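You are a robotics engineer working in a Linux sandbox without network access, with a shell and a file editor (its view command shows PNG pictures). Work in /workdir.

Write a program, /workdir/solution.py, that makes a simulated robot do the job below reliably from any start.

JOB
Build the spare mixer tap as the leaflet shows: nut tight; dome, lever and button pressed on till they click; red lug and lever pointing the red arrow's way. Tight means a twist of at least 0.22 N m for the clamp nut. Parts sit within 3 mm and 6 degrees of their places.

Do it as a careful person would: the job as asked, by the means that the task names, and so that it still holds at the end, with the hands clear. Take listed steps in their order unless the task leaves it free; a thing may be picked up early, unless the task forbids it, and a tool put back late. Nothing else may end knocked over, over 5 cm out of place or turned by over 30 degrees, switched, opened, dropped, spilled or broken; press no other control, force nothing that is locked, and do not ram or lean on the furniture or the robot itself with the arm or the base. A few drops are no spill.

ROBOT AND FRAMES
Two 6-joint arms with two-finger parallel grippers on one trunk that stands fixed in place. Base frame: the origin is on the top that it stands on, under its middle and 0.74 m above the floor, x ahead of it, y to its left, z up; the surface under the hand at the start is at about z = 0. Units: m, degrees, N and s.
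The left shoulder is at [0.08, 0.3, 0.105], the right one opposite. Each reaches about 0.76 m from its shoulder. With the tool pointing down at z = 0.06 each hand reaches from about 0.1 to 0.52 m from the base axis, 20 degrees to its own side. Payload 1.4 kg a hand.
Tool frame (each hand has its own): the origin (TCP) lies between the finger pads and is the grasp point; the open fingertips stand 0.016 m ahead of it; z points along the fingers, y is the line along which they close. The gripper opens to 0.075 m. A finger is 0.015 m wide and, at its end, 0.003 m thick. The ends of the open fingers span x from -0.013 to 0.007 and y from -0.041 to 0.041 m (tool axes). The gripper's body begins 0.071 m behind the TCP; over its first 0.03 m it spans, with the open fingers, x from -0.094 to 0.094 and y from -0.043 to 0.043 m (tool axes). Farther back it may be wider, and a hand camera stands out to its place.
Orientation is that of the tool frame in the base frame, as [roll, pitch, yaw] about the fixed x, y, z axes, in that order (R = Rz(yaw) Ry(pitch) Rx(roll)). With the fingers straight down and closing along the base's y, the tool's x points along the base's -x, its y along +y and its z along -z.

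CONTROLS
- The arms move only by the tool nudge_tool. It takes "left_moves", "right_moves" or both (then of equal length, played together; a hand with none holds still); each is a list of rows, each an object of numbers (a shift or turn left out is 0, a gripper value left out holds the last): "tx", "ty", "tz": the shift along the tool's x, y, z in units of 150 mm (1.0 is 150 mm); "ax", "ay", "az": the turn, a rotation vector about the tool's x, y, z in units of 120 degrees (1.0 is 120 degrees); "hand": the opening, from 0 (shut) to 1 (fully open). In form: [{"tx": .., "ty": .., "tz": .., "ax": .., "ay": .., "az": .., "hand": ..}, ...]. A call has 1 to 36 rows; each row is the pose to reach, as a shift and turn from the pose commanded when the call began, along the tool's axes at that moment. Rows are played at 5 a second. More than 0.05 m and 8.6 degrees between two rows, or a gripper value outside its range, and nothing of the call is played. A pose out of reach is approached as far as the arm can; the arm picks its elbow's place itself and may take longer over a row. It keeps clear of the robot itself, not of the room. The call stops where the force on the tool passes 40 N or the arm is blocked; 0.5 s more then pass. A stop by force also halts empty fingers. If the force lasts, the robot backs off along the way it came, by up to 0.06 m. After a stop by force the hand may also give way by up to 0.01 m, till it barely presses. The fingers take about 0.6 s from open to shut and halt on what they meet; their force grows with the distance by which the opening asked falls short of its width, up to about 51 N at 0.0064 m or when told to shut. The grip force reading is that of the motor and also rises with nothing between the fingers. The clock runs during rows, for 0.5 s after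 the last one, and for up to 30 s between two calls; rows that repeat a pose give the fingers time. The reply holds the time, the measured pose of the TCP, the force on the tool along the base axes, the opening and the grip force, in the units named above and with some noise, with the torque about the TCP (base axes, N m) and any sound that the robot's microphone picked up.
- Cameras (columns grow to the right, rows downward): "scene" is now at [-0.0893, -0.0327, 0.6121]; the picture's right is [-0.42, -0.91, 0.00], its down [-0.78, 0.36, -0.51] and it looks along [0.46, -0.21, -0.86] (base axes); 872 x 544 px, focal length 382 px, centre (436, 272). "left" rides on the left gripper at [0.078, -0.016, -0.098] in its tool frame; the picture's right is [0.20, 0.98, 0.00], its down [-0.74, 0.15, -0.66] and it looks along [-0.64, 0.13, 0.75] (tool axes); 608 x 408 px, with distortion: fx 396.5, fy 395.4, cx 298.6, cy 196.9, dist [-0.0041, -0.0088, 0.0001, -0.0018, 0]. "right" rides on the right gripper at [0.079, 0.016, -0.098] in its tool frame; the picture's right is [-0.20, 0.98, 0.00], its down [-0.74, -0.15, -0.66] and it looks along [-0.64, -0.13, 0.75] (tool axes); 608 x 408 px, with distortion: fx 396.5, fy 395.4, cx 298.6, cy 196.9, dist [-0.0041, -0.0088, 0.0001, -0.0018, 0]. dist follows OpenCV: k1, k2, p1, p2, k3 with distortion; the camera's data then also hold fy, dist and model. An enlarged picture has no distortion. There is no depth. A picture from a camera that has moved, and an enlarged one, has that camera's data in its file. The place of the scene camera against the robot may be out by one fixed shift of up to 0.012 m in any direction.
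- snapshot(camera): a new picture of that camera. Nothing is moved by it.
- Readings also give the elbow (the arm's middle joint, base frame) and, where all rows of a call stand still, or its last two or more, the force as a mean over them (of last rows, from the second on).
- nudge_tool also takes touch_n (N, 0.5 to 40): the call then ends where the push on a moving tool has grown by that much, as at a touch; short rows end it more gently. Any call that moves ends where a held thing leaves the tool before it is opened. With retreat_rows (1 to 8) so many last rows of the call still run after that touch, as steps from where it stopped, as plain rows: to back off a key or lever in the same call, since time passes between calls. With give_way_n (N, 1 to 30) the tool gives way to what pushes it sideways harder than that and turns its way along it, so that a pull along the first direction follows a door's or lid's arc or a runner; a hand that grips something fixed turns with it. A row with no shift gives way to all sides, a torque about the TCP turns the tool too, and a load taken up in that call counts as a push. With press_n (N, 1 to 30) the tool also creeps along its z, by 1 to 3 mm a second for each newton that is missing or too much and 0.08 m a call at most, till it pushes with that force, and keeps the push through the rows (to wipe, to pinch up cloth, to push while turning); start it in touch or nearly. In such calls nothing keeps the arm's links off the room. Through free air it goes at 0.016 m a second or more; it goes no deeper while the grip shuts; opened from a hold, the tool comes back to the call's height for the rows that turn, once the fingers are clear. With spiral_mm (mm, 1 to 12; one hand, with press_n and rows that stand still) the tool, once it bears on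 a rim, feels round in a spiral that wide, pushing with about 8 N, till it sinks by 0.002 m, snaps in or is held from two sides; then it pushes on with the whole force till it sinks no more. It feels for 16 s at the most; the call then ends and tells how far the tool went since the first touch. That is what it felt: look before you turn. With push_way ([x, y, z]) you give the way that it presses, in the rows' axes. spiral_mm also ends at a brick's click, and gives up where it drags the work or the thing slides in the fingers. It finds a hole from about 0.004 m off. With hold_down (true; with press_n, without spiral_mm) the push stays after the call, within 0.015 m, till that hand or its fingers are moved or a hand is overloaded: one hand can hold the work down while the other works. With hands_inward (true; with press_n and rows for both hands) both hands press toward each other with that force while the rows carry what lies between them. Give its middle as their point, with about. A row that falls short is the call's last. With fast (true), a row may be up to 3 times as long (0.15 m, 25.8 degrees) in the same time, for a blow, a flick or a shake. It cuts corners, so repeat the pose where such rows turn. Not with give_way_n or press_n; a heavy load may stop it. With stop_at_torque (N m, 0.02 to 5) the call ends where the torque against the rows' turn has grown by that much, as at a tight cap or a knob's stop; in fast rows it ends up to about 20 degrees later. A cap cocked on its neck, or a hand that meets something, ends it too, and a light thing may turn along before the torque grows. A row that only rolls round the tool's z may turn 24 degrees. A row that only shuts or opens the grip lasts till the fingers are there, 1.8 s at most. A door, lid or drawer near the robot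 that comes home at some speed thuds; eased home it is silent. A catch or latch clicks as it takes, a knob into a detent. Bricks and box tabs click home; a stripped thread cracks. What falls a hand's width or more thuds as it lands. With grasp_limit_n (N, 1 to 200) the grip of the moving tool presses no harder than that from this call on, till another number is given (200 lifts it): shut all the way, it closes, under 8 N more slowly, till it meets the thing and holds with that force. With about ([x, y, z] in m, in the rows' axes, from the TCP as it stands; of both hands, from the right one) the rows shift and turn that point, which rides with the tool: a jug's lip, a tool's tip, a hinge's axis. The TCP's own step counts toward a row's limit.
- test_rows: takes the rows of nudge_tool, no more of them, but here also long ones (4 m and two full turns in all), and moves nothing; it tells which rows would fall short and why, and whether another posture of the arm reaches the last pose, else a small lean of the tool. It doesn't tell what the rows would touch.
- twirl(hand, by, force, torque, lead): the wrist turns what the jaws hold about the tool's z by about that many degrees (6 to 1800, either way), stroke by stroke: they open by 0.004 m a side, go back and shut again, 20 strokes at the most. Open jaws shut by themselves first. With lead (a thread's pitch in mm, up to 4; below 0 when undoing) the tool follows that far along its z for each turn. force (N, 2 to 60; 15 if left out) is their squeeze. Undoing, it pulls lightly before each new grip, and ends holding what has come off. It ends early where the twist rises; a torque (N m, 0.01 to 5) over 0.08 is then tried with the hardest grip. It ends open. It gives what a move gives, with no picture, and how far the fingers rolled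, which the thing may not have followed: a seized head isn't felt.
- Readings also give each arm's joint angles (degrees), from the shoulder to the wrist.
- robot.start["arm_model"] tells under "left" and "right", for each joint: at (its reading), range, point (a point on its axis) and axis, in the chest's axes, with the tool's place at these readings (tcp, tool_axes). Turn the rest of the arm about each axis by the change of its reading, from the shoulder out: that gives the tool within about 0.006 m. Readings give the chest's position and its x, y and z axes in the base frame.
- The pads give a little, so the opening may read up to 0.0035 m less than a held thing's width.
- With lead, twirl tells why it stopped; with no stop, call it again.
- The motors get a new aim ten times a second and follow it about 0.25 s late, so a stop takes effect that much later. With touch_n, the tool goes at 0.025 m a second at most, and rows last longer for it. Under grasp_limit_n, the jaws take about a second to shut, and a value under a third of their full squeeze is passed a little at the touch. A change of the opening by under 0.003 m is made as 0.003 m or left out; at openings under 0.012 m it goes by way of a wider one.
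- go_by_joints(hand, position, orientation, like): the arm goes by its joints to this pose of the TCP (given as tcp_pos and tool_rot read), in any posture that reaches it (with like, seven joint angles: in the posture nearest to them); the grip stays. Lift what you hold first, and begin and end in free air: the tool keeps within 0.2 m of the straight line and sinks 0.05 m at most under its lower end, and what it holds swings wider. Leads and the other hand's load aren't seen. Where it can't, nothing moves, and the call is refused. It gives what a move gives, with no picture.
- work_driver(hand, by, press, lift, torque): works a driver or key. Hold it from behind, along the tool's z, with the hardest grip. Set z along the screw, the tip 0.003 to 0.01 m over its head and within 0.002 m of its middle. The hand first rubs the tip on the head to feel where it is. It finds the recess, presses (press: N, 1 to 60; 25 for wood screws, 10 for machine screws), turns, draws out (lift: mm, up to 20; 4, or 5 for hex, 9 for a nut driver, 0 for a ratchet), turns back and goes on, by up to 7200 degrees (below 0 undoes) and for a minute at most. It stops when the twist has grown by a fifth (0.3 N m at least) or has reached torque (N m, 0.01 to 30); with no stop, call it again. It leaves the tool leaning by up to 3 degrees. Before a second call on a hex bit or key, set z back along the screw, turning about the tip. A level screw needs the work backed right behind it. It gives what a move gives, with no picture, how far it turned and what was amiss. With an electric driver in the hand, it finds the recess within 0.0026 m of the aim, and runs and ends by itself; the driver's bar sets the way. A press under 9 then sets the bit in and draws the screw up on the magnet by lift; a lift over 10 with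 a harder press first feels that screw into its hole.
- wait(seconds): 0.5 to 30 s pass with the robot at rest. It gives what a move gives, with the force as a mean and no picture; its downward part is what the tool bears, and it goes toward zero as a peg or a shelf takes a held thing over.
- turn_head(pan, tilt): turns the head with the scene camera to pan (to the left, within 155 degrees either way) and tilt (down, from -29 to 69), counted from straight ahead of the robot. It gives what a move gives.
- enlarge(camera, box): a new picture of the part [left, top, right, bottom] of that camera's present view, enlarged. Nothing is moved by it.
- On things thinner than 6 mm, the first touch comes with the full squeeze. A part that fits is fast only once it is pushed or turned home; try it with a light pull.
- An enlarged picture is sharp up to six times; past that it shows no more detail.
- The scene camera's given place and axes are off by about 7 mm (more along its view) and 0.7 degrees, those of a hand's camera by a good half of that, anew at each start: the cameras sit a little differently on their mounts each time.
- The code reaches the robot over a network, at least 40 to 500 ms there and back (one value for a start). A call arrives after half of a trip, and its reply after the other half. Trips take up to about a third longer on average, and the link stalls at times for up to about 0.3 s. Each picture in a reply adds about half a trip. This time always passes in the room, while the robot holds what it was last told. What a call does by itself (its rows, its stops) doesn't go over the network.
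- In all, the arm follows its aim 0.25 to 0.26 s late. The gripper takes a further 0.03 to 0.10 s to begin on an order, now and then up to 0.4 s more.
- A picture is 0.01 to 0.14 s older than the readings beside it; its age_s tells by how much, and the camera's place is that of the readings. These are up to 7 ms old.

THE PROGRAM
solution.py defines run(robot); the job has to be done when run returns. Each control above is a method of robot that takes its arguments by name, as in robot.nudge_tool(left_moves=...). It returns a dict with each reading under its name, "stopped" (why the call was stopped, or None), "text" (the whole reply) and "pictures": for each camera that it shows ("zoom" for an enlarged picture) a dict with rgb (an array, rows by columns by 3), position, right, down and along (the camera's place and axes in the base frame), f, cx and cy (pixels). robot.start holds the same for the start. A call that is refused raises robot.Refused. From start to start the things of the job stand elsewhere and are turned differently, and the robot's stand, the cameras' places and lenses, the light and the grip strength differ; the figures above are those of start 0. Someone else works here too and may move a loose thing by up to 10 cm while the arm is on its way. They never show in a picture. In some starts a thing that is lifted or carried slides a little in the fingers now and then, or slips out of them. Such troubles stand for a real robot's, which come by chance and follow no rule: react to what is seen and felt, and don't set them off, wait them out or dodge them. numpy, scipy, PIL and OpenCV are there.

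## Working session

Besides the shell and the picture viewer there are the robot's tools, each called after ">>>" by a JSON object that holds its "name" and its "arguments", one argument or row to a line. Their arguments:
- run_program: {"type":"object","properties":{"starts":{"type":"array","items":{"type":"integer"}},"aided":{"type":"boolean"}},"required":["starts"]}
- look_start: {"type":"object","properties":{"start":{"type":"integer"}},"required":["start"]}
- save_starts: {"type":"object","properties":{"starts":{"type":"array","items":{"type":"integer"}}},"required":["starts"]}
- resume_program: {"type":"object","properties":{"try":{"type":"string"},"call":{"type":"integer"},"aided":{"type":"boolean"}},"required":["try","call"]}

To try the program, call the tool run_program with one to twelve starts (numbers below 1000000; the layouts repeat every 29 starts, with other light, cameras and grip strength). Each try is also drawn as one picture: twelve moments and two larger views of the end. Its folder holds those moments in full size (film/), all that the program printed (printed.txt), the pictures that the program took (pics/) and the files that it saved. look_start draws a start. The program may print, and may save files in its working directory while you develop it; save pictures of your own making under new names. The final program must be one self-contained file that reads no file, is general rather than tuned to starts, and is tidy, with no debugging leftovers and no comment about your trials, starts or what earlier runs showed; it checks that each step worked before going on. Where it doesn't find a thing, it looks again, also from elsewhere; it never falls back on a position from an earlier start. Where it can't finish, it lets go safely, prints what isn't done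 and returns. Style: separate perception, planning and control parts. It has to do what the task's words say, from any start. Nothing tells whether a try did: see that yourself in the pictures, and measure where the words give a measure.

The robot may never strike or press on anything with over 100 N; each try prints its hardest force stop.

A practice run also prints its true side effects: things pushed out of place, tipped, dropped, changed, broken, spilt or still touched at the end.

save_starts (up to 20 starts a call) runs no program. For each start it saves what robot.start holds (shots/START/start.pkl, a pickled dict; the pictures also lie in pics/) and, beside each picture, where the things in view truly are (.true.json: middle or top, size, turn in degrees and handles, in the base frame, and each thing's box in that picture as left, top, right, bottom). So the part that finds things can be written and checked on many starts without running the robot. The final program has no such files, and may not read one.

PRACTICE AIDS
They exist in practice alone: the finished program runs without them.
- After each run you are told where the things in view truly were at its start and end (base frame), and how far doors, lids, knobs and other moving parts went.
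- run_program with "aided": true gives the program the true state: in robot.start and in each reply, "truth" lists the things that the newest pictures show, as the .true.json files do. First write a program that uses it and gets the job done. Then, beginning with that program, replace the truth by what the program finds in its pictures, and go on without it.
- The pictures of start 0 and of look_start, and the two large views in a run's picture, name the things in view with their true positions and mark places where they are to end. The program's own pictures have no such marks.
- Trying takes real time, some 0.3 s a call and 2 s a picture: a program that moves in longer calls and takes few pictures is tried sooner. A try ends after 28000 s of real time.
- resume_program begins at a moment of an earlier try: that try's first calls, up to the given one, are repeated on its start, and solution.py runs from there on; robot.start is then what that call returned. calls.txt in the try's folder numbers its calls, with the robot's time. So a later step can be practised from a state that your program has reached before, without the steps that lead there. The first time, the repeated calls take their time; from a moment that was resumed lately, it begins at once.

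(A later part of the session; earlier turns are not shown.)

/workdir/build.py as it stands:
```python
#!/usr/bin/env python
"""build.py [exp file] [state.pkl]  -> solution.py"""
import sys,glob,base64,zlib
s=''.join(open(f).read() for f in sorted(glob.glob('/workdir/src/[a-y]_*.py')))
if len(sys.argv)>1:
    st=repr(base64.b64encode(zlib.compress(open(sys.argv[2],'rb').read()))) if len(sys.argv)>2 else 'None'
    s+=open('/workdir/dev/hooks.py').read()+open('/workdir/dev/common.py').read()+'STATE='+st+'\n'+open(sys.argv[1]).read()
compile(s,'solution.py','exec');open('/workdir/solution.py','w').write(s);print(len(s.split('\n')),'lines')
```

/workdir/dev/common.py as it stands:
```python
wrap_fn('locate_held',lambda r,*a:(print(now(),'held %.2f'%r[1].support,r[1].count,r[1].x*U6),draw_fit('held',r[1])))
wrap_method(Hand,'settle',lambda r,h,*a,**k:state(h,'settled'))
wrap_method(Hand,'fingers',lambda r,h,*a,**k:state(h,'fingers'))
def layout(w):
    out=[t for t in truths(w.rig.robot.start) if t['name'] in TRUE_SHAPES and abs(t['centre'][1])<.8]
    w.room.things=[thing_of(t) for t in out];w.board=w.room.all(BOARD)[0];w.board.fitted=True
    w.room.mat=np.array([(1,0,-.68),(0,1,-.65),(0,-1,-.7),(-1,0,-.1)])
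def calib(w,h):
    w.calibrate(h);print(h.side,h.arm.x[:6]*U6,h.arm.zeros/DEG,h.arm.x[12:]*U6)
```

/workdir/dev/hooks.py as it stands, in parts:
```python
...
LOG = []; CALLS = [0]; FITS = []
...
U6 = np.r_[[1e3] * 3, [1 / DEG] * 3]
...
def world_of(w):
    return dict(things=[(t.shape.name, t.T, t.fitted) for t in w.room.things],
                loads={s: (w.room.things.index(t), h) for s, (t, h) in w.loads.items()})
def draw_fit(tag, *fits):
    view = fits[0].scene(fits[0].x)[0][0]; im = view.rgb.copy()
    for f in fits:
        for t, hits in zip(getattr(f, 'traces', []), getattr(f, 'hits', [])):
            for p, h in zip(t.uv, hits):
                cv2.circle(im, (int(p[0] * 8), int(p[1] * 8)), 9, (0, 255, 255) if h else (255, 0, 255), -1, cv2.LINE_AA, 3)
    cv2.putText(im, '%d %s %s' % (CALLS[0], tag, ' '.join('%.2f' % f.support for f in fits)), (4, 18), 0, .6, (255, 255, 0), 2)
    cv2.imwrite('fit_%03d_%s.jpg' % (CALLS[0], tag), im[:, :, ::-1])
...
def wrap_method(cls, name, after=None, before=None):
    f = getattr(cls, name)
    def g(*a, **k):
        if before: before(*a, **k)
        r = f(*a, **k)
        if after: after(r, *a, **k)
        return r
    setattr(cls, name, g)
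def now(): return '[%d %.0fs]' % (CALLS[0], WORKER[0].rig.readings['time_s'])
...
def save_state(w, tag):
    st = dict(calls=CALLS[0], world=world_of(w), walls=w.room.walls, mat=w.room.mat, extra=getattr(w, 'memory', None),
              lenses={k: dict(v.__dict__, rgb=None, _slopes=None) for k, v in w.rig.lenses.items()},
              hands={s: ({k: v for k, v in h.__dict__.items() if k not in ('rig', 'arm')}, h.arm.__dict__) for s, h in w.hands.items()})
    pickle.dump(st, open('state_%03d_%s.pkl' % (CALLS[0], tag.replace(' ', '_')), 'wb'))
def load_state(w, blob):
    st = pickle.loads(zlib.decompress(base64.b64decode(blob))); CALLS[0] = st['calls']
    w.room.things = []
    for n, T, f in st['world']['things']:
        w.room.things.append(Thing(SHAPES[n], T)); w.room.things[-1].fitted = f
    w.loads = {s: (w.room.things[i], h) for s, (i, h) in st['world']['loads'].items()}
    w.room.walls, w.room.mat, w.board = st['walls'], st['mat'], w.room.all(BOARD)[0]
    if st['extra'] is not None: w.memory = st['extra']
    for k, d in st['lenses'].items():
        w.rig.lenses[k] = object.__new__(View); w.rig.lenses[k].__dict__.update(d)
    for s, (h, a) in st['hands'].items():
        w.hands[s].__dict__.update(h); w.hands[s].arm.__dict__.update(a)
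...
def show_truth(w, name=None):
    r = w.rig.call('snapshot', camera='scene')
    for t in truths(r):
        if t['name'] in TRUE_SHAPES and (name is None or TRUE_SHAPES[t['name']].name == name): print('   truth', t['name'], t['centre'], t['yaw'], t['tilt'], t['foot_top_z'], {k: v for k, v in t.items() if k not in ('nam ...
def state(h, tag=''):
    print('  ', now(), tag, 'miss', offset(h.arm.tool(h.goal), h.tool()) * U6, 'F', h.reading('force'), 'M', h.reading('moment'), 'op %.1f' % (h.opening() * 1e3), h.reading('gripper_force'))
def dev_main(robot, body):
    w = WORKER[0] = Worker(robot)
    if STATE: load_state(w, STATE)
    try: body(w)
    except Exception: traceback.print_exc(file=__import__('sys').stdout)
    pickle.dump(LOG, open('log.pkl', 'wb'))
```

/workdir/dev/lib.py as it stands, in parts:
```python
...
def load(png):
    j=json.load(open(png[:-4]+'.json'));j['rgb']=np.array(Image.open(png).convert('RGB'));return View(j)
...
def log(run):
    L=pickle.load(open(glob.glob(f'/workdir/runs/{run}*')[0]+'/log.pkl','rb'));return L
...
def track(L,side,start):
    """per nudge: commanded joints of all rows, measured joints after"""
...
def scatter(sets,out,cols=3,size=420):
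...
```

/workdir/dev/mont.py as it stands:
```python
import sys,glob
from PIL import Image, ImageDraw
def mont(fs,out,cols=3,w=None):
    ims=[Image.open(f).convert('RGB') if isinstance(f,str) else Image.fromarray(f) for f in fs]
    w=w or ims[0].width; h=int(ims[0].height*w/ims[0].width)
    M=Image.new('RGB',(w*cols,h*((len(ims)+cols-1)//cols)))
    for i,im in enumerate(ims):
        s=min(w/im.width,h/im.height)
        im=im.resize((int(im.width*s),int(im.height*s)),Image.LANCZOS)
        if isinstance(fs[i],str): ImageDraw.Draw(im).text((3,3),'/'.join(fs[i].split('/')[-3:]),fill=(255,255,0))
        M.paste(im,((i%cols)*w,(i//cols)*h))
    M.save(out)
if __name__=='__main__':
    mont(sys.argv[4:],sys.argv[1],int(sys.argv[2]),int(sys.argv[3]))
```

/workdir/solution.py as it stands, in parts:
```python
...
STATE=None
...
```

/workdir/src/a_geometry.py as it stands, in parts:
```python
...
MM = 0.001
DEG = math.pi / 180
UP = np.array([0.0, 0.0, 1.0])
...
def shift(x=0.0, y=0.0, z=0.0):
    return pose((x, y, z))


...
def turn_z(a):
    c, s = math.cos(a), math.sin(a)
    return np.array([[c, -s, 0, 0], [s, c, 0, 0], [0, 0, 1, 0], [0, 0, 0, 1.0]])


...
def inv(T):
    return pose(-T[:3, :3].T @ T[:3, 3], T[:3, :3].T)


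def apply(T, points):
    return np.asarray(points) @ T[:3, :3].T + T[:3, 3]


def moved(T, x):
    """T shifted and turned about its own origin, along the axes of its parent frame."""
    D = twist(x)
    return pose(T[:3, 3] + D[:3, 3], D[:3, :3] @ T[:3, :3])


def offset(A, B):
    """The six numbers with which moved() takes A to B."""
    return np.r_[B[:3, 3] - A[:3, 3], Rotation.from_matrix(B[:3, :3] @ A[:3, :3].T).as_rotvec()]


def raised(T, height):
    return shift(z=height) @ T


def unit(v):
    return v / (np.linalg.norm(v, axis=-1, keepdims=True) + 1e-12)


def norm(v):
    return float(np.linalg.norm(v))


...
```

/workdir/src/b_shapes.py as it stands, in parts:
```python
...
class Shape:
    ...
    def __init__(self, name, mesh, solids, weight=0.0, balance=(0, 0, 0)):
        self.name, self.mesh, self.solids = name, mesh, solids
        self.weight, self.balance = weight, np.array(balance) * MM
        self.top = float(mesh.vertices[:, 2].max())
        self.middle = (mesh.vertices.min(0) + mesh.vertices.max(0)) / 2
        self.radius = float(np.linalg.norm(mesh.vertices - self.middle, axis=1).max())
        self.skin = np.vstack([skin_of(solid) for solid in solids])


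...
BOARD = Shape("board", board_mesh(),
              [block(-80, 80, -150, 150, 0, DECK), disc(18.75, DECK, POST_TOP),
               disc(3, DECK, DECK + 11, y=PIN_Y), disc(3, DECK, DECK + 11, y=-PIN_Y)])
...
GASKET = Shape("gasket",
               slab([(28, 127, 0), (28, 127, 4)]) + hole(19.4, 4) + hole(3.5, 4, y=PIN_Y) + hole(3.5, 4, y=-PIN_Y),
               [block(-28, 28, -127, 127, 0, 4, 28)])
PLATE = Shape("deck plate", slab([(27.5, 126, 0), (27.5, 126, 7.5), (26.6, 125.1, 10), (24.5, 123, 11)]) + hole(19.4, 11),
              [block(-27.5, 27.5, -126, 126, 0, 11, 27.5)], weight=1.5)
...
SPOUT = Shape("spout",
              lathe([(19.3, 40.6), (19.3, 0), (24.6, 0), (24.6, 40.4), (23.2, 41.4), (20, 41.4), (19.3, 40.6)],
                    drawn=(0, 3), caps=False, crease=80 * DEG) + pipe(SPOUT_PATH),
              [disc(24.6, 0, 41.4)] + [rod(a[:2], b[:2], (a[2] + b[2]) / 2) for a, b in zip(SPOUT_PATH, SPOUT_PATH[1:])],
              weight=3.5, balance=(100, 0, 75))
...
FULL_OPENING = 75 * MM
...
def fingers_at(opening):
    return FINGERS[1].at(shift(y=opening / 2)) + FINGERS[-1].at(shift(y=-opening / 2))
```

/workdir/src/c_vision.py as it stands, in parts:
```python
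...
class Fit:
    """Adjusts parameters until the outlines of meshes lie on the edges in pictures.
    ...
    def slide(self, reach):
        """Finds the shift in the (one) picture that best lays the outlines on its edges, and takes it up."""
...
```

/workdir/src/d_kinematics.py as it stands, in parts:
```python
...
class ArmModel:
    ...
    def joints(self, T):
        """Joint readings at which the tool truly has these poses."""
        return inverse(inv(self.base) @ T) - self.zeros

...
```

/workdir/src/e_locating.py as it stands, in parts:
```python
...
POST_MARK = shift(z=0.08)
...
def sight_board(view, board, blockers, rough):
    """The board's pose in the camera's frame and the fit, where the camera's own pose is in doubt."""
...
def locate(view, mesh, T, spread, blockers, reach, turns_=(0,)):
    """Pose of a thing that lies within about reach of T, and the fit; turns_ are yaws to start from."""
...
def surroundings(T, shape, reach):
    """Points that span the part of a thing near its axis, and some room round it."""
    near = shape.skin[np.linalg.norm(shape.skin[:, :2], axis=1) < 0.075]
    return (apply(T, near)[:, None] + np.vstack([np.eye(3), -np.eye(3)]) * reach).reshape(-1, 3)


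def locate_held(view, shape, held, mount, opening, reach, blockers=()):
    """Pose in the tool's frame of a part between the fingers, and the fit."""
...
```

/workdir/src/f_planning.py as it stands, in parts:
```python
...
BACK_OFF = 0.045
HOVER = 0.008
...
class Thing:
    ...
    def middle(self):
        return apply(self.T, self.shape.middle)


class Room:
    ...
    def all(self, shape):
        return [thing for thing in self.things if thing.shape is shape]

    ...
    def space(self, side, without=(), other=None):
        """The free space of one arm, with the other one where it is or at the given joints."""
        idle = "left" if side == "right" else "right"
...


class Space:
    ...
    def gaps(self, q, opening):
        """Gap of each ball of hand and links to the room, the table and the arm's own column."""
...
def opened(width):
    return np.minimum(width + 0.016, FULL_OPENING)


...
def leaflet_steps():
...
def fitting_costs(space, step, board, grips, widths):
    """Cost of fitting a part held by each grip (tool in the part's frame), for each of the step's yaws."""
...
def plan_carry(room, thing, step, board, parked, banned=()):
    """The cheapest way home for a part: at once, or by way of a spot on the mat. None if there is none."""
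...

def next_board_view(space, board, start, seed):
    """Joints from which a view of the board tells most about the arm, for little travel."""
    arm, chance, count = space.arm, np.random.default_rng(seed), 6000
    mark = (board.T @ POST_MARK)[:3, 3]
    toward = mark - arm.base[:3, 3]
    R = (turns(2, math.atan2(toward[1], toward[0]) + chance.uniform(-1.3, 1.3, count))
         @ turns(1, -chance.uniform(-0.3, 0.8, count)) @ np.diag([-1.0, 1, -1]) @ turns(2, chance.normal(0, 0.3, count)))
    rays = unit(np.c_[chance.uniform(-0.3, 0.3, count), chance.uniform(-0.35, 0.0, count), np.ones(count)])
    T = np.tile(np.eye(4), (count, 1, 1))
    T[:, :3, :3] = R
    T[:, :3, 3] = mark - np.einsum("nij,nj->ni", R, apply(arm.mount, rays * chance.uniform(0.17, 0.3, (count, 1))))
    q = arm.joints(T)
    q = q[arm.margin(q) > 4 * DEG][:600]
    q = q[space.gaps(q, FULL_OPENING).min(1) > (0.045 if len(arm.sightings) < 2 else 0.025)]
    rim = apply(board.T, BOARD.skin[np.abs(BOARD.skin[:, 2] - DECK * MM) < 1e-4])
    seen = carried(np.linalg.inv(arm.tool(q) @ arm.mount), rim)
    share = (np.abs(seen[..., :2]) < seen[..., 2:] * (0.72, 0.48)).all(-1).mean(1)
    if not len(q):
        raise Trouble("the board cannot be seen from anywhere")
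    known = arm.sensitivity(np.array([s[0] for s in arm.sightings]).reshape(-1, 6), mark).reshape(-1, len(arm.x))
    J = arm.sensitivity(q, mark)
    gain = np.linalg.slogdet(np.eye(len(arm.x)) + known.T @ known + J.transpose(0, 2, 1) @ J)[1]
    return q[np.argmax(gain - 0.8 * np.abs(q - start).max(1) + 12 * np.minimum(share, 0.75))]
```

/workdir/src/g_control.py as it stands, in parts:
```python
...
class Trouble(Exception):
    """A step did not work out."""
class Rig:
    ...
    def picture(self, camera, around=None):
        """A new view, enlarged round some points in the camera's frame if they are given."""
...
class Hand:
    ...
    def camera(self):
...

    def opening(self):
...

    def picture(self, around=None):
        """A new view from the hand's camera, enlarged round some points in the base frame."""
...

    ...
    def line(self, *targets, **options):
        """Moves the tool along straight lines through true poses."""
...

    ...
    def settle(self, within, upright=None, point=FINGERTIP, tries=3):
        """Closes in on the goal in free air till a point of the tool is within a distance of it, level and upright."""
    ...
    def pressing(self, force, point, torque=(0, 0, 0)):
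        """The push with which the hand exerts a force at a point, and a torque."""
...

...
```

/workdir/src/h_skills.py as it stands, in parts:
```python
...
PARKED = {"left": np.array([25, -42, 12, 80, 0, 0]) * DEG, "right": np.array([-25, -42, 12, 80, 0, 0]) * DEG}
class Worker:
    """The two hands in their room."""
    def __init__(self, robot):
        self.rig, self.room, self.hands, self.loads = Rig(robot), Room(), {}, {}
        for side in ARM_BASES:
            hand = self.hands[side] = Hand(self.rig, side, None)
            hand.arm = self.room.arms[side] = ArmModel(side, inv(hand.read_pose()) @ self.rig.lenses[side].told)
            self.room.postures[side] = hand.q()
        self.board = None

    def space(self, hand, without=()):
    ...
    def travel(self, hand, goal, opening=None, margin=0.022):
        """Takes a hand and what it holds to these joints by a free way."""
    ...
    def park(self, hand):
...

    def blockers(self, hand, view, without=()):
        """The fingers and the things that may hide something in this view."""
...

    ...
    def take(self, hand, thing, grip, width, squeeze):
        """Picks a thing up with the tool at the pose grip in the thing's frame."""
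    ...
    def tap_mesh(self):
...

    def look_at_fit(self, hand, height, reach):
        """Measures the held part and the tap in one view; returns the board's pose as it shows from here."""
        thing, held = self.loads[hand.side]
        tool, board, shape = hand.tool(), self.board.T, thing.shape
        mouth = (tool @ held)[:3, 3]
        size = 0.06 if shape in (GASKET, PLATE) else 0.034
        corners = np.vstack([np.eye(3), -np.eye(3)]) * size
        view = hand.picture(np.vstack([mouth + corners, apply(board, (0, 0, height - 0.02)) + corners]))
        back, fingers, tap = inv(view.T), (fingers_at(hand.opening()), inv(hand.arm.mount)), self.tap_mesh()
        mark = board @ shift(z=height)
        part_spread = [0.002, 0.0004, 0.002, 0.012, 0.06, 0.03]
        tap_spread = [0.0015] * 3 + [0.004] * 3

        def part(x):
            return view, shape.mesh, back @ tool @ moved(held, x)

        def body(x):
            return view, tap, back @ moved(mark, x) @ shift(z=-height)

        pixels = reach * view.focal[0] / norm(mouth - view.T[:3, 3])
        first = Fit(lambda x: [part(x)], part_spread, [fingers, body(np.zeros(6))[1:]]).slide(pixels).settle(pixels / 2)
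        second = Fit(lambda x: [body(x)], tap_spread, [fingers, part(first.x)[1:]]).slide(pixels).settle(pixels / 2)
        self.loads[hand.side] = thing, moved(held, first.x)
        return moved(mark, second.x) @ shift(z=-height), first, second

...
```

```bash
cd /workdir; python - <<'E'
p='src/h_skills.py';s=open(p).read()
a=s.index('    def look_at_fit(self')
s=s[:a]+'''    def watch(self, around):
        """An enlarged view from the scene camera."""
        view = self.rig.picture("scene", apply(inv(self.eye), around))
        view.T = self.eye
        return view

    def look_at_fit(self, hand, height, reach):
        """Measures the held part and the tap in one view; returns the board's pose as it shows from here."""
        thing, held = self.loads[hand.side]
        tool, board, shape = hand.tool(), self.board.T, thing.shape
        corners = np.vstack([np.eye(3), -np.eye(3)]) * (0.05 if shape in (GASKET, PLATE) else 0.034)
        around = np.vstack([apply(tool @ held, (0, 0, shape.axis_height / 2)) + corners,
                            apply(board, (0, 0, height - 0.02)) + corners])
        view = self.watch(around) if shape is SPOUT else hand.picture(around)
        back, tap, mark = inv(view.T), self.tap_mesh(), board @ shift(z=height)
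        fingers = fingers_at(hand.opening()), back @ tool

        def body(x):
            return view, tap, back @ moved(mark, x) @ shift(z=-height)

        pixels = reach * view.focal[0] / norm(mark[:3, 3] - view.T[:3, 3])
        tap_fit = Fit(lambda x: [body(x)], [0.0012] * 3 + [0.003] * 3, [fingers, (shape.mesh, back @ tool @ held)])
        if shape is SPOUT:
            tap_fit.slide(pixels).settle(max(6, pixels / 2))
            held, part_fit = locate_held(view, shape, held, inv(tool) @ view.T, hand.opening(), 3 * reach,
                                         [body(tap_fit.x)[1:]])
        else:
            held, part_fit = locate_held(view, shape, held, hand.arm.mount, hand.opening(), reach, [body(0 * tap_fit.x)[1:]])
            tap_fit.blockers[1] = shape.mesh, back @ tool @ held
            tap_fit.slide(pixels).settle(max(6, pixels / 2))
        if part_fit.support > 0.45:
            self.loads[hand.side] = thing, held
        return moved(mark, tap_fit.x) @ shift(z=-height), part_fit, tap_fit

    def hover(self, hand, step):
        """Brings the held part exactly over its place; returns the part's pose at home."""
        thing, held = self.loads[hand.side]
        costs = fitting_costs(self.space(hand), step, self.board.T, inv(held)[None], np.array([hand.opening()]))[0]
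        if not np.isfinite(costs.min()):
            raise Trouble(f"the {thing.shape.name} cannot be fitted as it is held")
        yaw = step.yaws[costs.argmin()]
        above = shift(z=step.entry + HOVER) @ turn_z(yaw)
        self.travel(hand, hand.arm.joints(raised(self.board.T, 0.004) @ above @ inv(held)))
        for reach in (0.004, 0.002, 0.002, 0.002):
            board = self.look_at_fit(hand, step.entry, reach)[0]
            held = self.loads[hand.side][1]
            miss = offset(hand.tool() @ held, board @ above)
            if norm(miss[:2]) < 0.5 * MM and norm(miss[3:]) < 0.8 * DEG and reach < 0.004:
                break
            hand.line(board @ above @ inv(held), pace=0.5, hold=1)
            hand.settle(0.4 * MM, upright=3 * MM, point=held[:3, 3])
        return board @ shift(z=step.home) @ turn_z(yaw)

    def lower(self, hand, home, height, pace=0.25, force=0.0):
        """Lowers the held part to a height over its home; tells how far over its home it has got."""
        held = self.loads[hand.side][1]
        hand.line(raised(home, height) @ inv(held), pace=pace, hold=1, push=hand.pressing(-force * UP, home[:3, 3]))
        return (hand.tool() @ held)[2, 3] - home[2, 3]

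    def let_go(self, hand, width):
        thing, held = self.loads.pop(hand.side)
        thing.T = hand.tool() @ held
        hand.weight = np.zeros(4)
        hand.line(hand.tool())
        hand.fingers(opened(width))
        hand.line(hand.tool() @ shift(z=-BACK_OFF), pace=0.6)
        return thing
'''
s=s.replace("        self.board = None\n","        self.board, self.eye = None, self.rig.lenses[\"scene\"].told\n")
open(p,'w').write(s)
p='src/b_shapes.py';s=open(p).read()
s=s.replace("        self.middle = (mesh","        self.axis_height = float(mesh.vertices[np.linalg.norm(mesh.vertices[:, :2], axis=1) < 0.025, 2].max())\\\n            if name != 'leaflet' and name != 'plate rest' else 0.0\n        self.middle = (mesh")
open(p,'w').write(s)
p='src/f_planning.py';s=open(p).read()
s=s.replace('''def next_board_view(space, board, start, seed):
    """Joints from which a view of the board tells most about the arm, for little travel."""
    arm, chance, count = space.arm, np.random.default_rng(seed), 6000
    mark = (board.T @ POST_MARK)[:3, 3]
    toward''','''def viewpoints(space, mark, near, far, margin, seed):
    """Sets of joints, in free air, at which the hand's camera sees a point from a distance in that range."""
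    arm, chance, count = space.arm, np.random.default_rng(seed), 6000
    toward''')
s=s.replace("chance.uniform(0.17, 0.3, (count, 1))","chance.uniform(near, far, (count, 1))")
s=s.replace('''    q = q[space.gaps(q, FULL_OPENING).min(1) > (0.045 if len(arm.sightings) < 2 else 0.025)]
''','''    return q[space.gaps(q, FULL_OPENING).min(1) > margin]


def next_board_view(space, board, start, seed):
    """Joints from which a view of the board tells most about the arm, for little travel."""
    arm, mark = space.arm, (board.T @ POST_MARK)[:3, 3]
    q = viewpoints(space, mark, 0.17, 0.3, 0.045 if len(arm.sightings) < 2 else 0.025, seed)
''')
open(p,'w').write(s)
p='dev/hooks.py';s=open(p).read()
s=s.replace("extra=getattr(w, 'memory', None),","extra=getattr(w, 'memory', None), eye=w.eye,")
s=s.replace("    if st['extra'] is not None","    w.eye = st['eye']\n    if st['extra'] is not None")
s+='''
_watch = Worker.watch
def _watched(self, around):
    v = _watch(self, around); v.n = CALLS[0]
    LOG[-1].update(C=v.T, side='scene', world=world_of(self), tools={s: (h.tool(), h.opening()) for s, h in self.hands.items()})
    return v
Worker.watch = _watched
'''
open(p,'w').write(s)
E
cat >> dev/common.py <<'E'
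wrap_method(Worker,'look_at_fit',lambda r,w,h,*a:(print(now(),'fitlook %.2f %.2f'%(r[1].support,r[2].support),'tap',r[2].x*U6),draw_fit('fit',r[1],r[2])))
wrap_method(Worker,'lower',lambda r,w,h,home,height,**k:state(h,'lower want %.1f got %.1f'%(height*1e3,r*1e3)))
def eye_from_board(w):
    for rough in (True,False):
        v=w.watch(apply(w.board.T,BOARD.skin)*1.0)
        seen,fit=sight_board(v,w.board,[],rough);w.eye=w.board.T@inv(seen)
    print('eye',offset(v.told,w.eye)*U6)
def setup(w):
    layout(w)
    for h in w.hands.values(): w.park(h)
    eye_from_board(w)
    for h in w.hands.values():
        calib(w,h);w.park(h)
def fetch(w,step):
    thing=[t for t in w.room.all(step.shape) if not t.fitted][0]
    p=plan_carry(w.room,thing,step,w.board.T,PARKED);h=w.hands[p.side]
    print('==',step.shape.name,p.side,p.cost,p.spot is not None,p.grasp)
    for o in w.hands.values():
        if o is not h:w.park(o)
    width=step.grasps.width[p.grasp]
    w.take(h,thing,step.grasps.T[p.grasp],width,step.squeeze)
    return h,thing,width
E
cat > dev/exp4.py <<'E'
def photo(w,h,thing,n):
    mark=thing.middle();done=[]
    q=viewpoints(w.space(h),mark,.24,.34,.03,1);C=h.arm.tool(q)@h.arm.mount;d=unit(C[:,:3,3]-mark)
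    for k in range(n):
        i=np.argmax(np.min([np.linalg.norm(d-o,axis=1) for o in done],axis=0)) if done else 0
        done.append(d[i])
        try:w.travel(h,q[i])
        except Trouble as e:print(e);continue
        h.picture(apply(thing.T,thing.shape.skin));h.picture(surroundings(thing.T,thing.shape,.012))
def body(w):
    if not STATE: setup(w)
    for step in leaflet_steps()[sum(t.fitted for t in w.room.things)-1:4]:
        if step.shape is SPOUT:
            for h in w.hands.values():w.park(h)
            sp=w.room.all(SPOUT)[0];v=w.watch(apply(sp.T,SPOUT.skin))
            sp.T,fit=locate(v,SPOUT.mesh,sp.T,[.005,.005,.002,.03,.03,.03],[],.012)
            photo(w,w.hands['right'],sp,5)
        save_state(w,step.shape.name)
        h,thing,width=fetch(w,step)
        if step.shape is SPOUT:
            w.watch(apply(h.tool()@w.loads[h.side][1],SPOUT.skin));show_truth(w,'spout')
        home=w.hover(h,step)
        if step.shape is SPOUT:
            save_state(w,'hover');show_truth(w,'spout')
            for z in (.056,.046,.036,.02,.003,-.002):
                got=w.lower(h,home,z);w.look_at_fit(h,step.home+z,.003);show_truth(w,'spout')
                if got>z+.006:break
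        else:
            w.lower(h,home,step.entry-step.home-.006)
            w.lower(h,home,step.release+.003)
            w.lower(h,home,step.release,force=0 if step.release else 4)
        w.let_go(h,width);thing.fitted=True;thing.T=home
        show_truth(w,step.shape.name)
    save_state(w,'end')
def run(robot): dev_main(robot,body)
E
python build.py dev/exp4.py
```

```text
1696 lines
```

>>> {"name": "run_program", "arguments": {
  "starts": [24,27,28],
  "aided": true
}}

```text
start 24: the program ran to its end; ended at 225 s after 145 calls; force stops 0; side effects: mixer spout is still touched; picture: runs/011_start24/film.png
truly, at the start (base frame, m): mixer tap body middle [0.32, 0.121, 0.064], turned 94.0 degrees; deck gasket middle [0.357, 0.384, 0.016], turned -16.0 degrees; deck plate middle [0.382, 0.472, 0.02], turned -16.0 degrees; bearing ring middle [0.307, -0.294, 0.004], turned -164.0 degrees; swivel spout middle [0.468, -0.307, 0.023], turned -29.0 degrees; bearing ring middle [0.46, 0.075, 0.004], turned -19.0 degrees; tap cartridge middle [0.185, 0.181, 0.026], turned 105.0 degrees; clamp nut middle [0.116, 0.023, 0.009], turned 92.0 degrees; dome cover middle [0.278, -0.098, 0.013], turned -102.0 degrees; steel lever middle [0.147, -0.167, 0.017], turned -81.0 degrees; lever button middle [0.12, 0.134, 0.005], turned -176.0 degrees; spout stand middle [0.437, -0.223, 0.029], turned -93.0 degrees; plate rest middle [0.369, 0.428, 0.007], turned -106.0 degrees; leaflet middle [0.604, 0.17, 0.133], turned -90.0 degrees
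truly, at the end (base frame, m): mixer tap body middle [0.32, 0.121, 0.064], turned 94.0 degrees; deck gasket middle [0.321, 0.121, 0.043], turned -86.0 degrees; deck plate middle [0.32, 0.122, 0.051], turned -86.0 degrees; bearing ring middle [0.32, 0.121, 0.06], turned -75.0 degrees; swivel spout middle [0.466, -0.307, 0.045], turned -29.0 degrees; bearing ring middle [0.46, 0.075, 0.004], turned -19.0 degrees; tap cartridge middle [0.185, 0.181, 0.026], turned 105.0 degrees; clamp nut middle [0.116, 0.023, 0.009], turned 92.0 degrees; dome cover middle [0.278, -0.098, 0.013], turned -102.0 degrees; steel lever middle [0.147, -0.167, 0.017], turned -81.0 degrees; lever button middle [0.12, 0.134, 0.005], turned -176.0 degrees; spout stand middle [0.437, -0.223, 0.029], turned -93.0 degrees; plate rest middle [0.369, 0.428, 0.007], turned -106.0 degrees
.0 24.8
[95 153s] held 0.79 301 [-3.48  0.4   1.66 -0.14  0.09 -0.08]
[95 153s] fitlook 0.79 0.77 tap [-0.92  1.17  0.14  0.03  0.1   0.08]
   [99 159s] settled miss [ 0.19 -0.35  2.    0.18 -0.18 -0.07] F [-0.1 -0.3 -0.2] M [ 0.03 -0.02 -0.02] op 47.0 24.5
[100 159s] held 0.83 318 [-0.04  0.    0.05 -0.05 -0.02 -0.08]
[100 159s] fitlook 0.83 0.79 tap [ 0.88  0.15  0.04  0.02 -0.01 -0.06]
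   [103 163s] settled miss [ 0.32 -0.18 -2.79 -0.25  0.33  0.13] F [-1.1 -0.5  0.7] M [ 0.   -0.01 -0.03] op 47.0 24.6
[104 163s] held 0.85 324 [-0.03 -0.03  0.06 -0.03  0.02 -0.1 ]
[104 163s] fitlook 0.85 0.76 tap [0.4  0.22 0.48 0.1  0.07 0.04]
   [108 168s] settled miss [-0.12  0.08 -1.37 -0.44  0.26  0.14] F [-0.5 -0.4 -1.2] M [ 0.01 -0.03  0.  ] op 47.0 25.3
[109 168s] held 0.84 322 [-0.02 -0.01  0.03  0.01  0.01 -0.01]
[109 168s] fitlook 0.84 0.79 tap [-0.15  0.81  0.24  0.    0.04  0.04]
   [110 170s] settled miss [ 0.05 -0.14 -1.58 -0.27  0.27  0.14] F [-0.2  0.2  1. ] M [ 0.   -0.04 -0.04] op 47.0 24.7
   [111 172s] lower want 65.1 got 59.3 miss [-0.51 -1.58 -5.69 -0.83  0.69  0.19] F [-1.3 -2.5 -1. ] M [-0.01 -0.05  0.03] op 47.0 24.8
   [112 174s] lower want 4.0 got 1.5 miss [-0.6  -1.59 -2.37 -0.65  0.49  0.21] F [0.7 0.5 0.3] M [-0.01  0.01  0.  ] op 47.0 25.2
   [113 176s] lower want 1.0 got 1.4 miss [-1.   -1.39  0.53 -0.65  0.49  0.21] F [1.1 1.8 3.4] M [-0.06 -0.09  0.  ] op 47.0 24.6
   [115 178s] fingers miss [-1.71 -2.83 -2.36 -0.47  0.32  0.01] F [-0.5  1.2 -0.4] M [-0.05 -0.01  0.01] op 64.0 0.2
   truth bearing ring [0.32, 0.121, 0.06] -75.0 0 [0.056, 0.064] {}
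   truth bearing ring [0.46, 0.075, 0.004] -19.0 0 [0.0, 0.008] {}
[119 184s] locate 0.81 273 [ 0.8   0.69  0.21  0.38 -0.23 -1.04]
== spout right 2.652472375897588 True 108
[137 216s] locate 0.82 128 [-0.53 -2.74  3.26 -0.02 -0.49  1.17]
   [141 221s] settled miss [-0.16  0.06 -1.84 -0.14  0.3  -0.07] F [0.4 0.7 0.5] M [ 0.02  0.   -0.01] op 40.9 0.1
   [142 222s] fingers miss [ 0.14 -0.64 -1.73 -0.18  0.21 -0.18] F [-0.4 -0.7  0.6] M [-0.02  0.03 -0.04] op 26.0 51.3
   truth swivel spout [0.466, -0.307, 0.045] -29.0 30 [-0.065, 0.154] {}
Traceback (most recent call last):
  File "solution.py", line 1619, in dev_main
    try: body(w)
         ~~~~^^^
  File "solution.py", line 1682, in body
    home=w.hover(h,step)
  File "solution.py", line 1498, in hover
    raise Trouble(f"the {thing.shape.name} cannot be fitted as it is held")
<run_path>.Trouble: the spout cannot be fitted as it is held

start 27: the program ran to its end; ended at 149 s after 99 calls; force stops 0; side effects: none; picture: runs/011_start27/film.png
truly, at the start (base frame, m): mixer tap body middle [0.33, 0.197, 0.064], turned -95.0 degrees; deck gasket middle [0.246, 0.436, 0.016], turned -15.0 degrees; deck plate middle [0.27, 0.525, 0.02], turned -15.0 degrees; bearing ring middle [0.15, 0.177, 0.004], turned -87.0 degrees; swivel spout middle [0.47, -0.255, 0.023], turned 87.0 degrees; bearing ring middle [0.091, 0.062, 0.004], turned 140.0 degrees; tap cartridge middle [0.467, 0.174, 0.026], turned -43.0 degrees; clamp nut middle [0.367, -0.071, 0.009], turned -83.0 degrees; dome cover middle [0.395, -0.16, 0.013], turned -65.0 degrees; steel lever middle [0.166, -0.227, 0.017], turned -163.0 degrees; lever button middle [0.321, -0.134, 0.005], turned 52.0 degrees; leaflet middle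 [0.602, 0.265, 0.133], turned -90.0 degrees; spout stand middle [0.488, -0.12, 0.029], turned -90.0 degrees; plate rest middle [0.258, 0.481, 0.007], turned -105.0 degrees
truly, at the end (base frame, m): mixer tap body middle [0.33, 0.197, 0.064], turned -95.0 degrees; deck gasket middle [0.33, 0.197, 0.043], turned -94.0 degrees; deck plate middle [0.33, 0.197, 0.051], turned -95.0 degrees; bearing ring middle [0.151, 0.198, 0.004], turned -52.0 degrees; swivel spout middle [0.47, -0.255, 0.023], turned 87.0 degrees; bearing ring middle [0.091, 0.062, 0.004], turned 140.0 degrees; tap cartridge middle [0.467, 0.174, 0.026], turned -43.0 degrees; clamp nut middle [0.367, -0.071, 0.009], turned -83.0 degrees; dome cover middle [0.395, -0.16, 0.013], turned -65.0 degrees; steel lever middle [0.166, -0.227, 0.017], turned -163.0 degrees; plate rest middle [0.258, 0.481, 0.007], turned -105.0 degrees; spout stand middle [0.488, -0.12, 0.029], turned -90.0 degrees
 0.03]
[68 106s] fitlook 0.87 1.00 tap [ 0.49 -0.38  0.37 -0.03 -0.01  0.03]
   [72 111s] settled miss [ 0.5   0.13 -0.44  0.07  0.05 -0.07] F [ 0.6  0.6 -1.3] M [-0.01  0.01  0.02] op 54.3 45.0
[73 111s] held 0.85 183 [-0.    0.01  0.01 -0.04 -0.01  0.02]
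[73 111s] fitlook 0.85 0.97 tap [ 0.39 -0.31  0.31 -0.03 -0.    0.02]
   [77 115s] settled miss [-1.31  0.59  0.24 -0.05  0.26  0.08] F [-0.1  0.1 -2.7] M [-0.01  0.    0.  ] op 54.3 44.5
[78 115s] held 0.84 181 [-0.05 -0.01  0.06  0.    0.01 -0.02]
[78 115s] fitlook 0.84 1.00 tap [ 0.69 -0.27  0.09 -0.01 -0.02  0.05]
   [82 120s] settled miss [-0.4  -0.03 -0.46 -0.05  0.3  -0.03] F [-0.5  0.9 -2. ] M [ 0.   -0.02  0.01] op 54.3 44.8
   [83 122s] lower want 76.1 got 77.2 miss [-0.32  0.02  1.12 -0.05  0.38 -0.08] F [-0.4 -0.3 -1.2] M [-0.01  0.    0.03] op 54.3 44.6
   [84 124s] lower want 3.0 got 5.2 miss [-0.04 -0.08  2.17 -0.15  0.12 -0.03] F [ 1.3 -0.3 -1.4] M [0.   0.01 0.01] op 54.3 44.9
   [85 126s] lower want 0.0 got 0.5 miss [-0.69  0.63  0.54  0.15  0.21 -0.17] F [ 1.3 -0.2  2.3] M [-0.08 -0.06  0.03] op 54.3 44.4
   [87 128s] fingers miss [-0.11 -0.72  0.38 -0.1   0.09 -0.05] F [ 1.1  1.  -0.2] M [-0.03 -0.04  0.01] op 71.4 0.1
   truth deck plate [0.33, 0.197, 0.051] -95.0 0 [0.045, 0.056] {}
== bearing ring right 0.9190566336799947 False 422
[92 139s] locate 0.84 336 [-1.05 -1.78  1.31  0.05  0.26 -0.  ]
   [96 144s] settled miss [ 0.14  1.03 -0.07  0.24 -0.16 -0.01] F [0.2 0.9 0.4] M [0.03 0.03 0.  ] op 63.8 0.0
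  [97 146.3] stopped in row 1 (right hand): the held thing left the tool; the commanded pose is now the measured one stopped in row 1 (right hand): the held thing left the tool; the commanded pose is now the measured one
   [97 146s] fingers miss [0. 0. 0. 0. 0. 0.] F [ 0.1 -1.1 -0.7] M [0.04 0.04 0.03] op 31.4 0.0
   [98 148s] fingers miss [ 0.39 -0.3  -0.28 -0.09  0.15 -0.17] F [ 0.  -0.4  0.1] M [0.01 0.   0.02] op 64.4 0.0
Traceback (most recent call last):
  File "solution.py", line 1619, in dev_main
    try: body(w)
         ~~~~^^^
  File "solution.py", line 1679, in body
    h,thing,width=fetch(w,step)
                  ~~~~~^^^^^^^^
  File "solution.py", line 1658, in fetch
    w.take(h,thing,step.grasps.T[p.grasp],width,step.squeeze)
    ~~~~~~^^^^^^^^^^^^^^^^^^^^^^^^^^^^^^^^^^^^^^^^^^^^^^^^^^^
  File "solution.py", line 1438, in take
    raise Trouble(f"the fingers did not close on the {thing.shape.name}")
<run_path>.Trouble: the fingers did not close on the bearing ring

start 28: the program ran to its end; ended at 251 s after 176 calls; force stops 0; side effects: none; picture: runs/011_start28/film.png
truly, at the start (base frame, m): mixer tap body middle [0.308, 0.118, 0.064], turned -88.0 degrees; deck gasket middle [0.264, 0.379, 0.016], turned -19.0 degrees; deck plate middle [0.294, 0.466, 0.02], turned -19.0 degrees; bearing ring middle [0.449, 0.122, 0.004], turned -176.0 degrees; swivel spout middle [0.511, -0.219, 0.077], turned -21.0 degrees; bearing ring middle [0.222, -0.285, 0.004], turned 108.0 degrees; tap cartridge middle [0.091, 0.009, 0.026], turned -30.0 degrees; clamp nut middle [0.392, -0.14, 0.009], turned 124.0 degrees; dome cover middle [0.318, -0.276, 0.013], turned 69.0 degrees; steel lever middle [0.279, -0.365, 0.017], turned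 81.0 degrees; lever button middle [0.466, -0.062, 0.005], turned -25.0 degrees; spout stand middle [0.513, -0.213, 0.029], turned -111.0 degrees; plate rest middle [0.279, 0.423, 0.007], turned -109.0 degrees; leaflet middle [0.595, 0.16, 0.133], turned -88.0 degrees
truly, at the end (base frame, m): mixer tap body middle [0.308, 0.118, 0.064], turned -88.0 degrees; deck gasket middle [0.309, 0.119, 0.043], turned -88.0 degrees; deck plate middle [0.308, 0.119, 0.051], turned -88.0 degrees; bearing ring middle [0.308, 0.119, 0.06], turned 164.0 degrees; swivel spout middle [0.373, 0.175, 0.125], turned 131.0 degrees; bearing ring middle [0.222, -0.285, 0.004], turned 108.0 degrees; tap cartridge middle [0.091, 0.009, 0.026], turned -30.0 degrees; clamp nut middle [0.392, -0.14, 0.009], turned 124.0 degrees; dome cover middle [0.318, -0.276, 0.013], turned 69.0 degrees; steel lever middle [0.279, -0.365, 0.017], turned 81.0 degrees; lever button middle [0.466, -0.062, 0.005], turned -25.0 degrees; leaflet middle [0.595, 0.16, 0.133], turned -88.0 degrees; plate rest middle [0.279, 0.423, 0.007], turned -109.0 degrees; spout stand middle [0.512, -0.213, 0.029], turned -110.0 degrees
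 -0.3   0.04 -0.18]
[149 224s] fitlook 0.71 0.68 tap [ 0.3   0.06 -0.43  0.04 -0.04 -0.02]
   [153 229s] settled miss [-0.19  0.3   2.43  0.12 -0.29 -0.01] F [-0.8 -1.5 -3.5] M [-0.01 -0.03 -0.02] op 25.0 50.0
   truth swivel spout [0.371, 0.175, 0.201] 132.0 0 [0.138, 0.265] {}
   [155 231s] lower want 56.0 got 58.5 miss [ 1.29  0.73  2.64 -0.04 -0.15 -0.08] F [ 0.   0.4 -3.2] M [ 0.01 -0.06  0.03] op 25.0 50.0
[156 231s] held 0.73 144 [-0.11  0.04 -0.3  -0.02  0.07  0.53]
[156 231s] fitlook 0.73 0.72 tap [ 0.51  0.25 -0.74  0.02 -0.05 -0.01]
   truth swivel spout [0.373, 0.175, 0.186] 132.0 0 [0.123, 0.249] {}
   [158 234s] lower want 46.0 got 46.4 miss [ 1.39  0.38 -0.63 -0.31  0.54 -0.12] F [-0.6  0.3 -3.3] M [ 0.01 -0.02 -0.01] op 25.0 50.0
[159 234s] held 0.78 152 [-0.1   0.09  0.02 -0.12  0.03 -0.25]
[159 234s] fitlook 0.78 0.72 tap [ 0.19  0.1  -0.1  -0.01  0.01 -0.02]
   truth swivel spout [0.373, 0.175, 0.173] 132.0 0 [0.11, 0.236] {}
   [161 237s] lower want 36.0 got 38.9 miss [ 1.22  0.16  2.5  -0.05  0.3   0.09] F [-0.7 -0.3 -2.9] M [-0.01 -0.01 -0.02] op 25.0 50.3
[162 237s] held 0.77 147 [-0.05  0.1   0.38 -0.17  0.06 -0.22]
[162 237s] fitlook 0.77 0.74 tap [ 0.13  0.08 -0.03 -0.01  0.02  0.  ]
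   truth swivel spout [0.373, 0.175, 0.166] 132.0 0 [0.103, 0.229] {}
   [164 240s] lower want 20.0 got 23.8 miss [ 1.18  0.59  3.65 -0.02  0.07 -0.16] F [ 0.   1.2 -3.8] M [ 0.02 -0.02 -0.01] op 25.0 49.9
[165 240s] held 0.78 146 [-0.09  0.09 -0.84 -0.23 -0.38 -0.14]
[165 240s] fitlook 0.78 0.73 tap [-0.06 -0.    0.18 -0.02  0.01 -0.02]
   truth swivel spout [0.373, 0.175, 0.151] 131.0 0 [0.088, 0.214] {}
   [167 243s] lower want 3.0 got 7.6 miss [ 1.65 -0.23  4.25  0.18  0.42 -0.14] F [ 0.7 -0.5 -3.4] M [-0.01  0.03 -0.02] op 25.0 49.9
[168 243s] held 0.86 133 [-0.4   0.09  0.16 -0.18  0.07  1.33]
[168 243s] fitlook 0.86 0.76 tap [ 0.   -0.04  0.12  0.01  0.01  0.01]
   truth swivel spout [0.373, 0.175, 0.135] 131.0 1 [0.071, 0.199] {}
   [170 245s] lower want -2.0 got 1.1 miss [ 0.73 -0.53  1.56 -0.17  1.05 -0.03] F [-2.  -1.5 -2.6] M [-0.09  0.02  0.01] op 25.0 49.6
[171 245s] held 0.91 137 [ 0.05  0.08  0.18 -0.11 -0.11  0.22]
[171 245s] fitlook 0.91 0.80 tap [-0.03 -0.01  0.16  0.02  0.02  0.01]
   truth swivel spout [0.372, 0.174, 0.127] 131.0 0 [0.064, 0.19] {}
   [174 249s] fingers miss [ 2.61  1.31 -1.4  -0.51  0.62 -0.65] F [0.1 0.2 0.1] M [-0.01 -0.01 -0.02] op 41.9 0.0
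   truth swivel spout [0.373, 0.175, 0.125] 131.0 2 [0.059, 0.191] {}
```

```bash
cd /workdir/dev; cat > v.py <<'E'
from lib import *
D=[]
for run,st in (('011_start24',24),('011_start27',27),('011_start28',28),('010_start24',24),('010_start3',3),('010_start15',15)):
    L=log(run);start=pickle.load(open(f'/workdir/shots/{st}/start.pkl','rb'))
    for side in ('left','right'):
        tr=track(L,side,start);prev=None
        for n,c,m,e in tr:
            if prev is not None and not e['r']['stopped']:
                D.append((c[-1]-m,m-prev,c[-1]-c[0],len(c)-1,e['r'][side+'_gripper_force'],c[-1]-c[max(0,len(c)-5)]))
            prev=m
E_,M,C,N,G,Ls=[np.array(x) for x in zip(*D)]
k=G<3
sets=[('j%d err vs last cmd move'%(i+1),np.sign(Ls[k,i])*np.sqrt(abs(Ls[k,i])/DEG),E_[k,i]/DEG,(-3,3),(-.8,.8)) for i in range(6)]
k=(N<8)
sets+=[('j%d moved vs cmd (short)'%(i+1),C[k,i]/DEG,M[k,i]/DEG,(-1.2,1.2),(-1.2,1.2)) for i in range(6)]
scatter(sets,'/tmp/a.png',3,500)
import glob
mont(['/workdir/runs/011_start27/fit_092_loc.jpg']+sorted(glob.glob('/workdir/runs/011_start28/fit_*fit.jpg'))[::3],'/tmp/b.png',3,520)
E
python v.py
```

```text
(no output)
```

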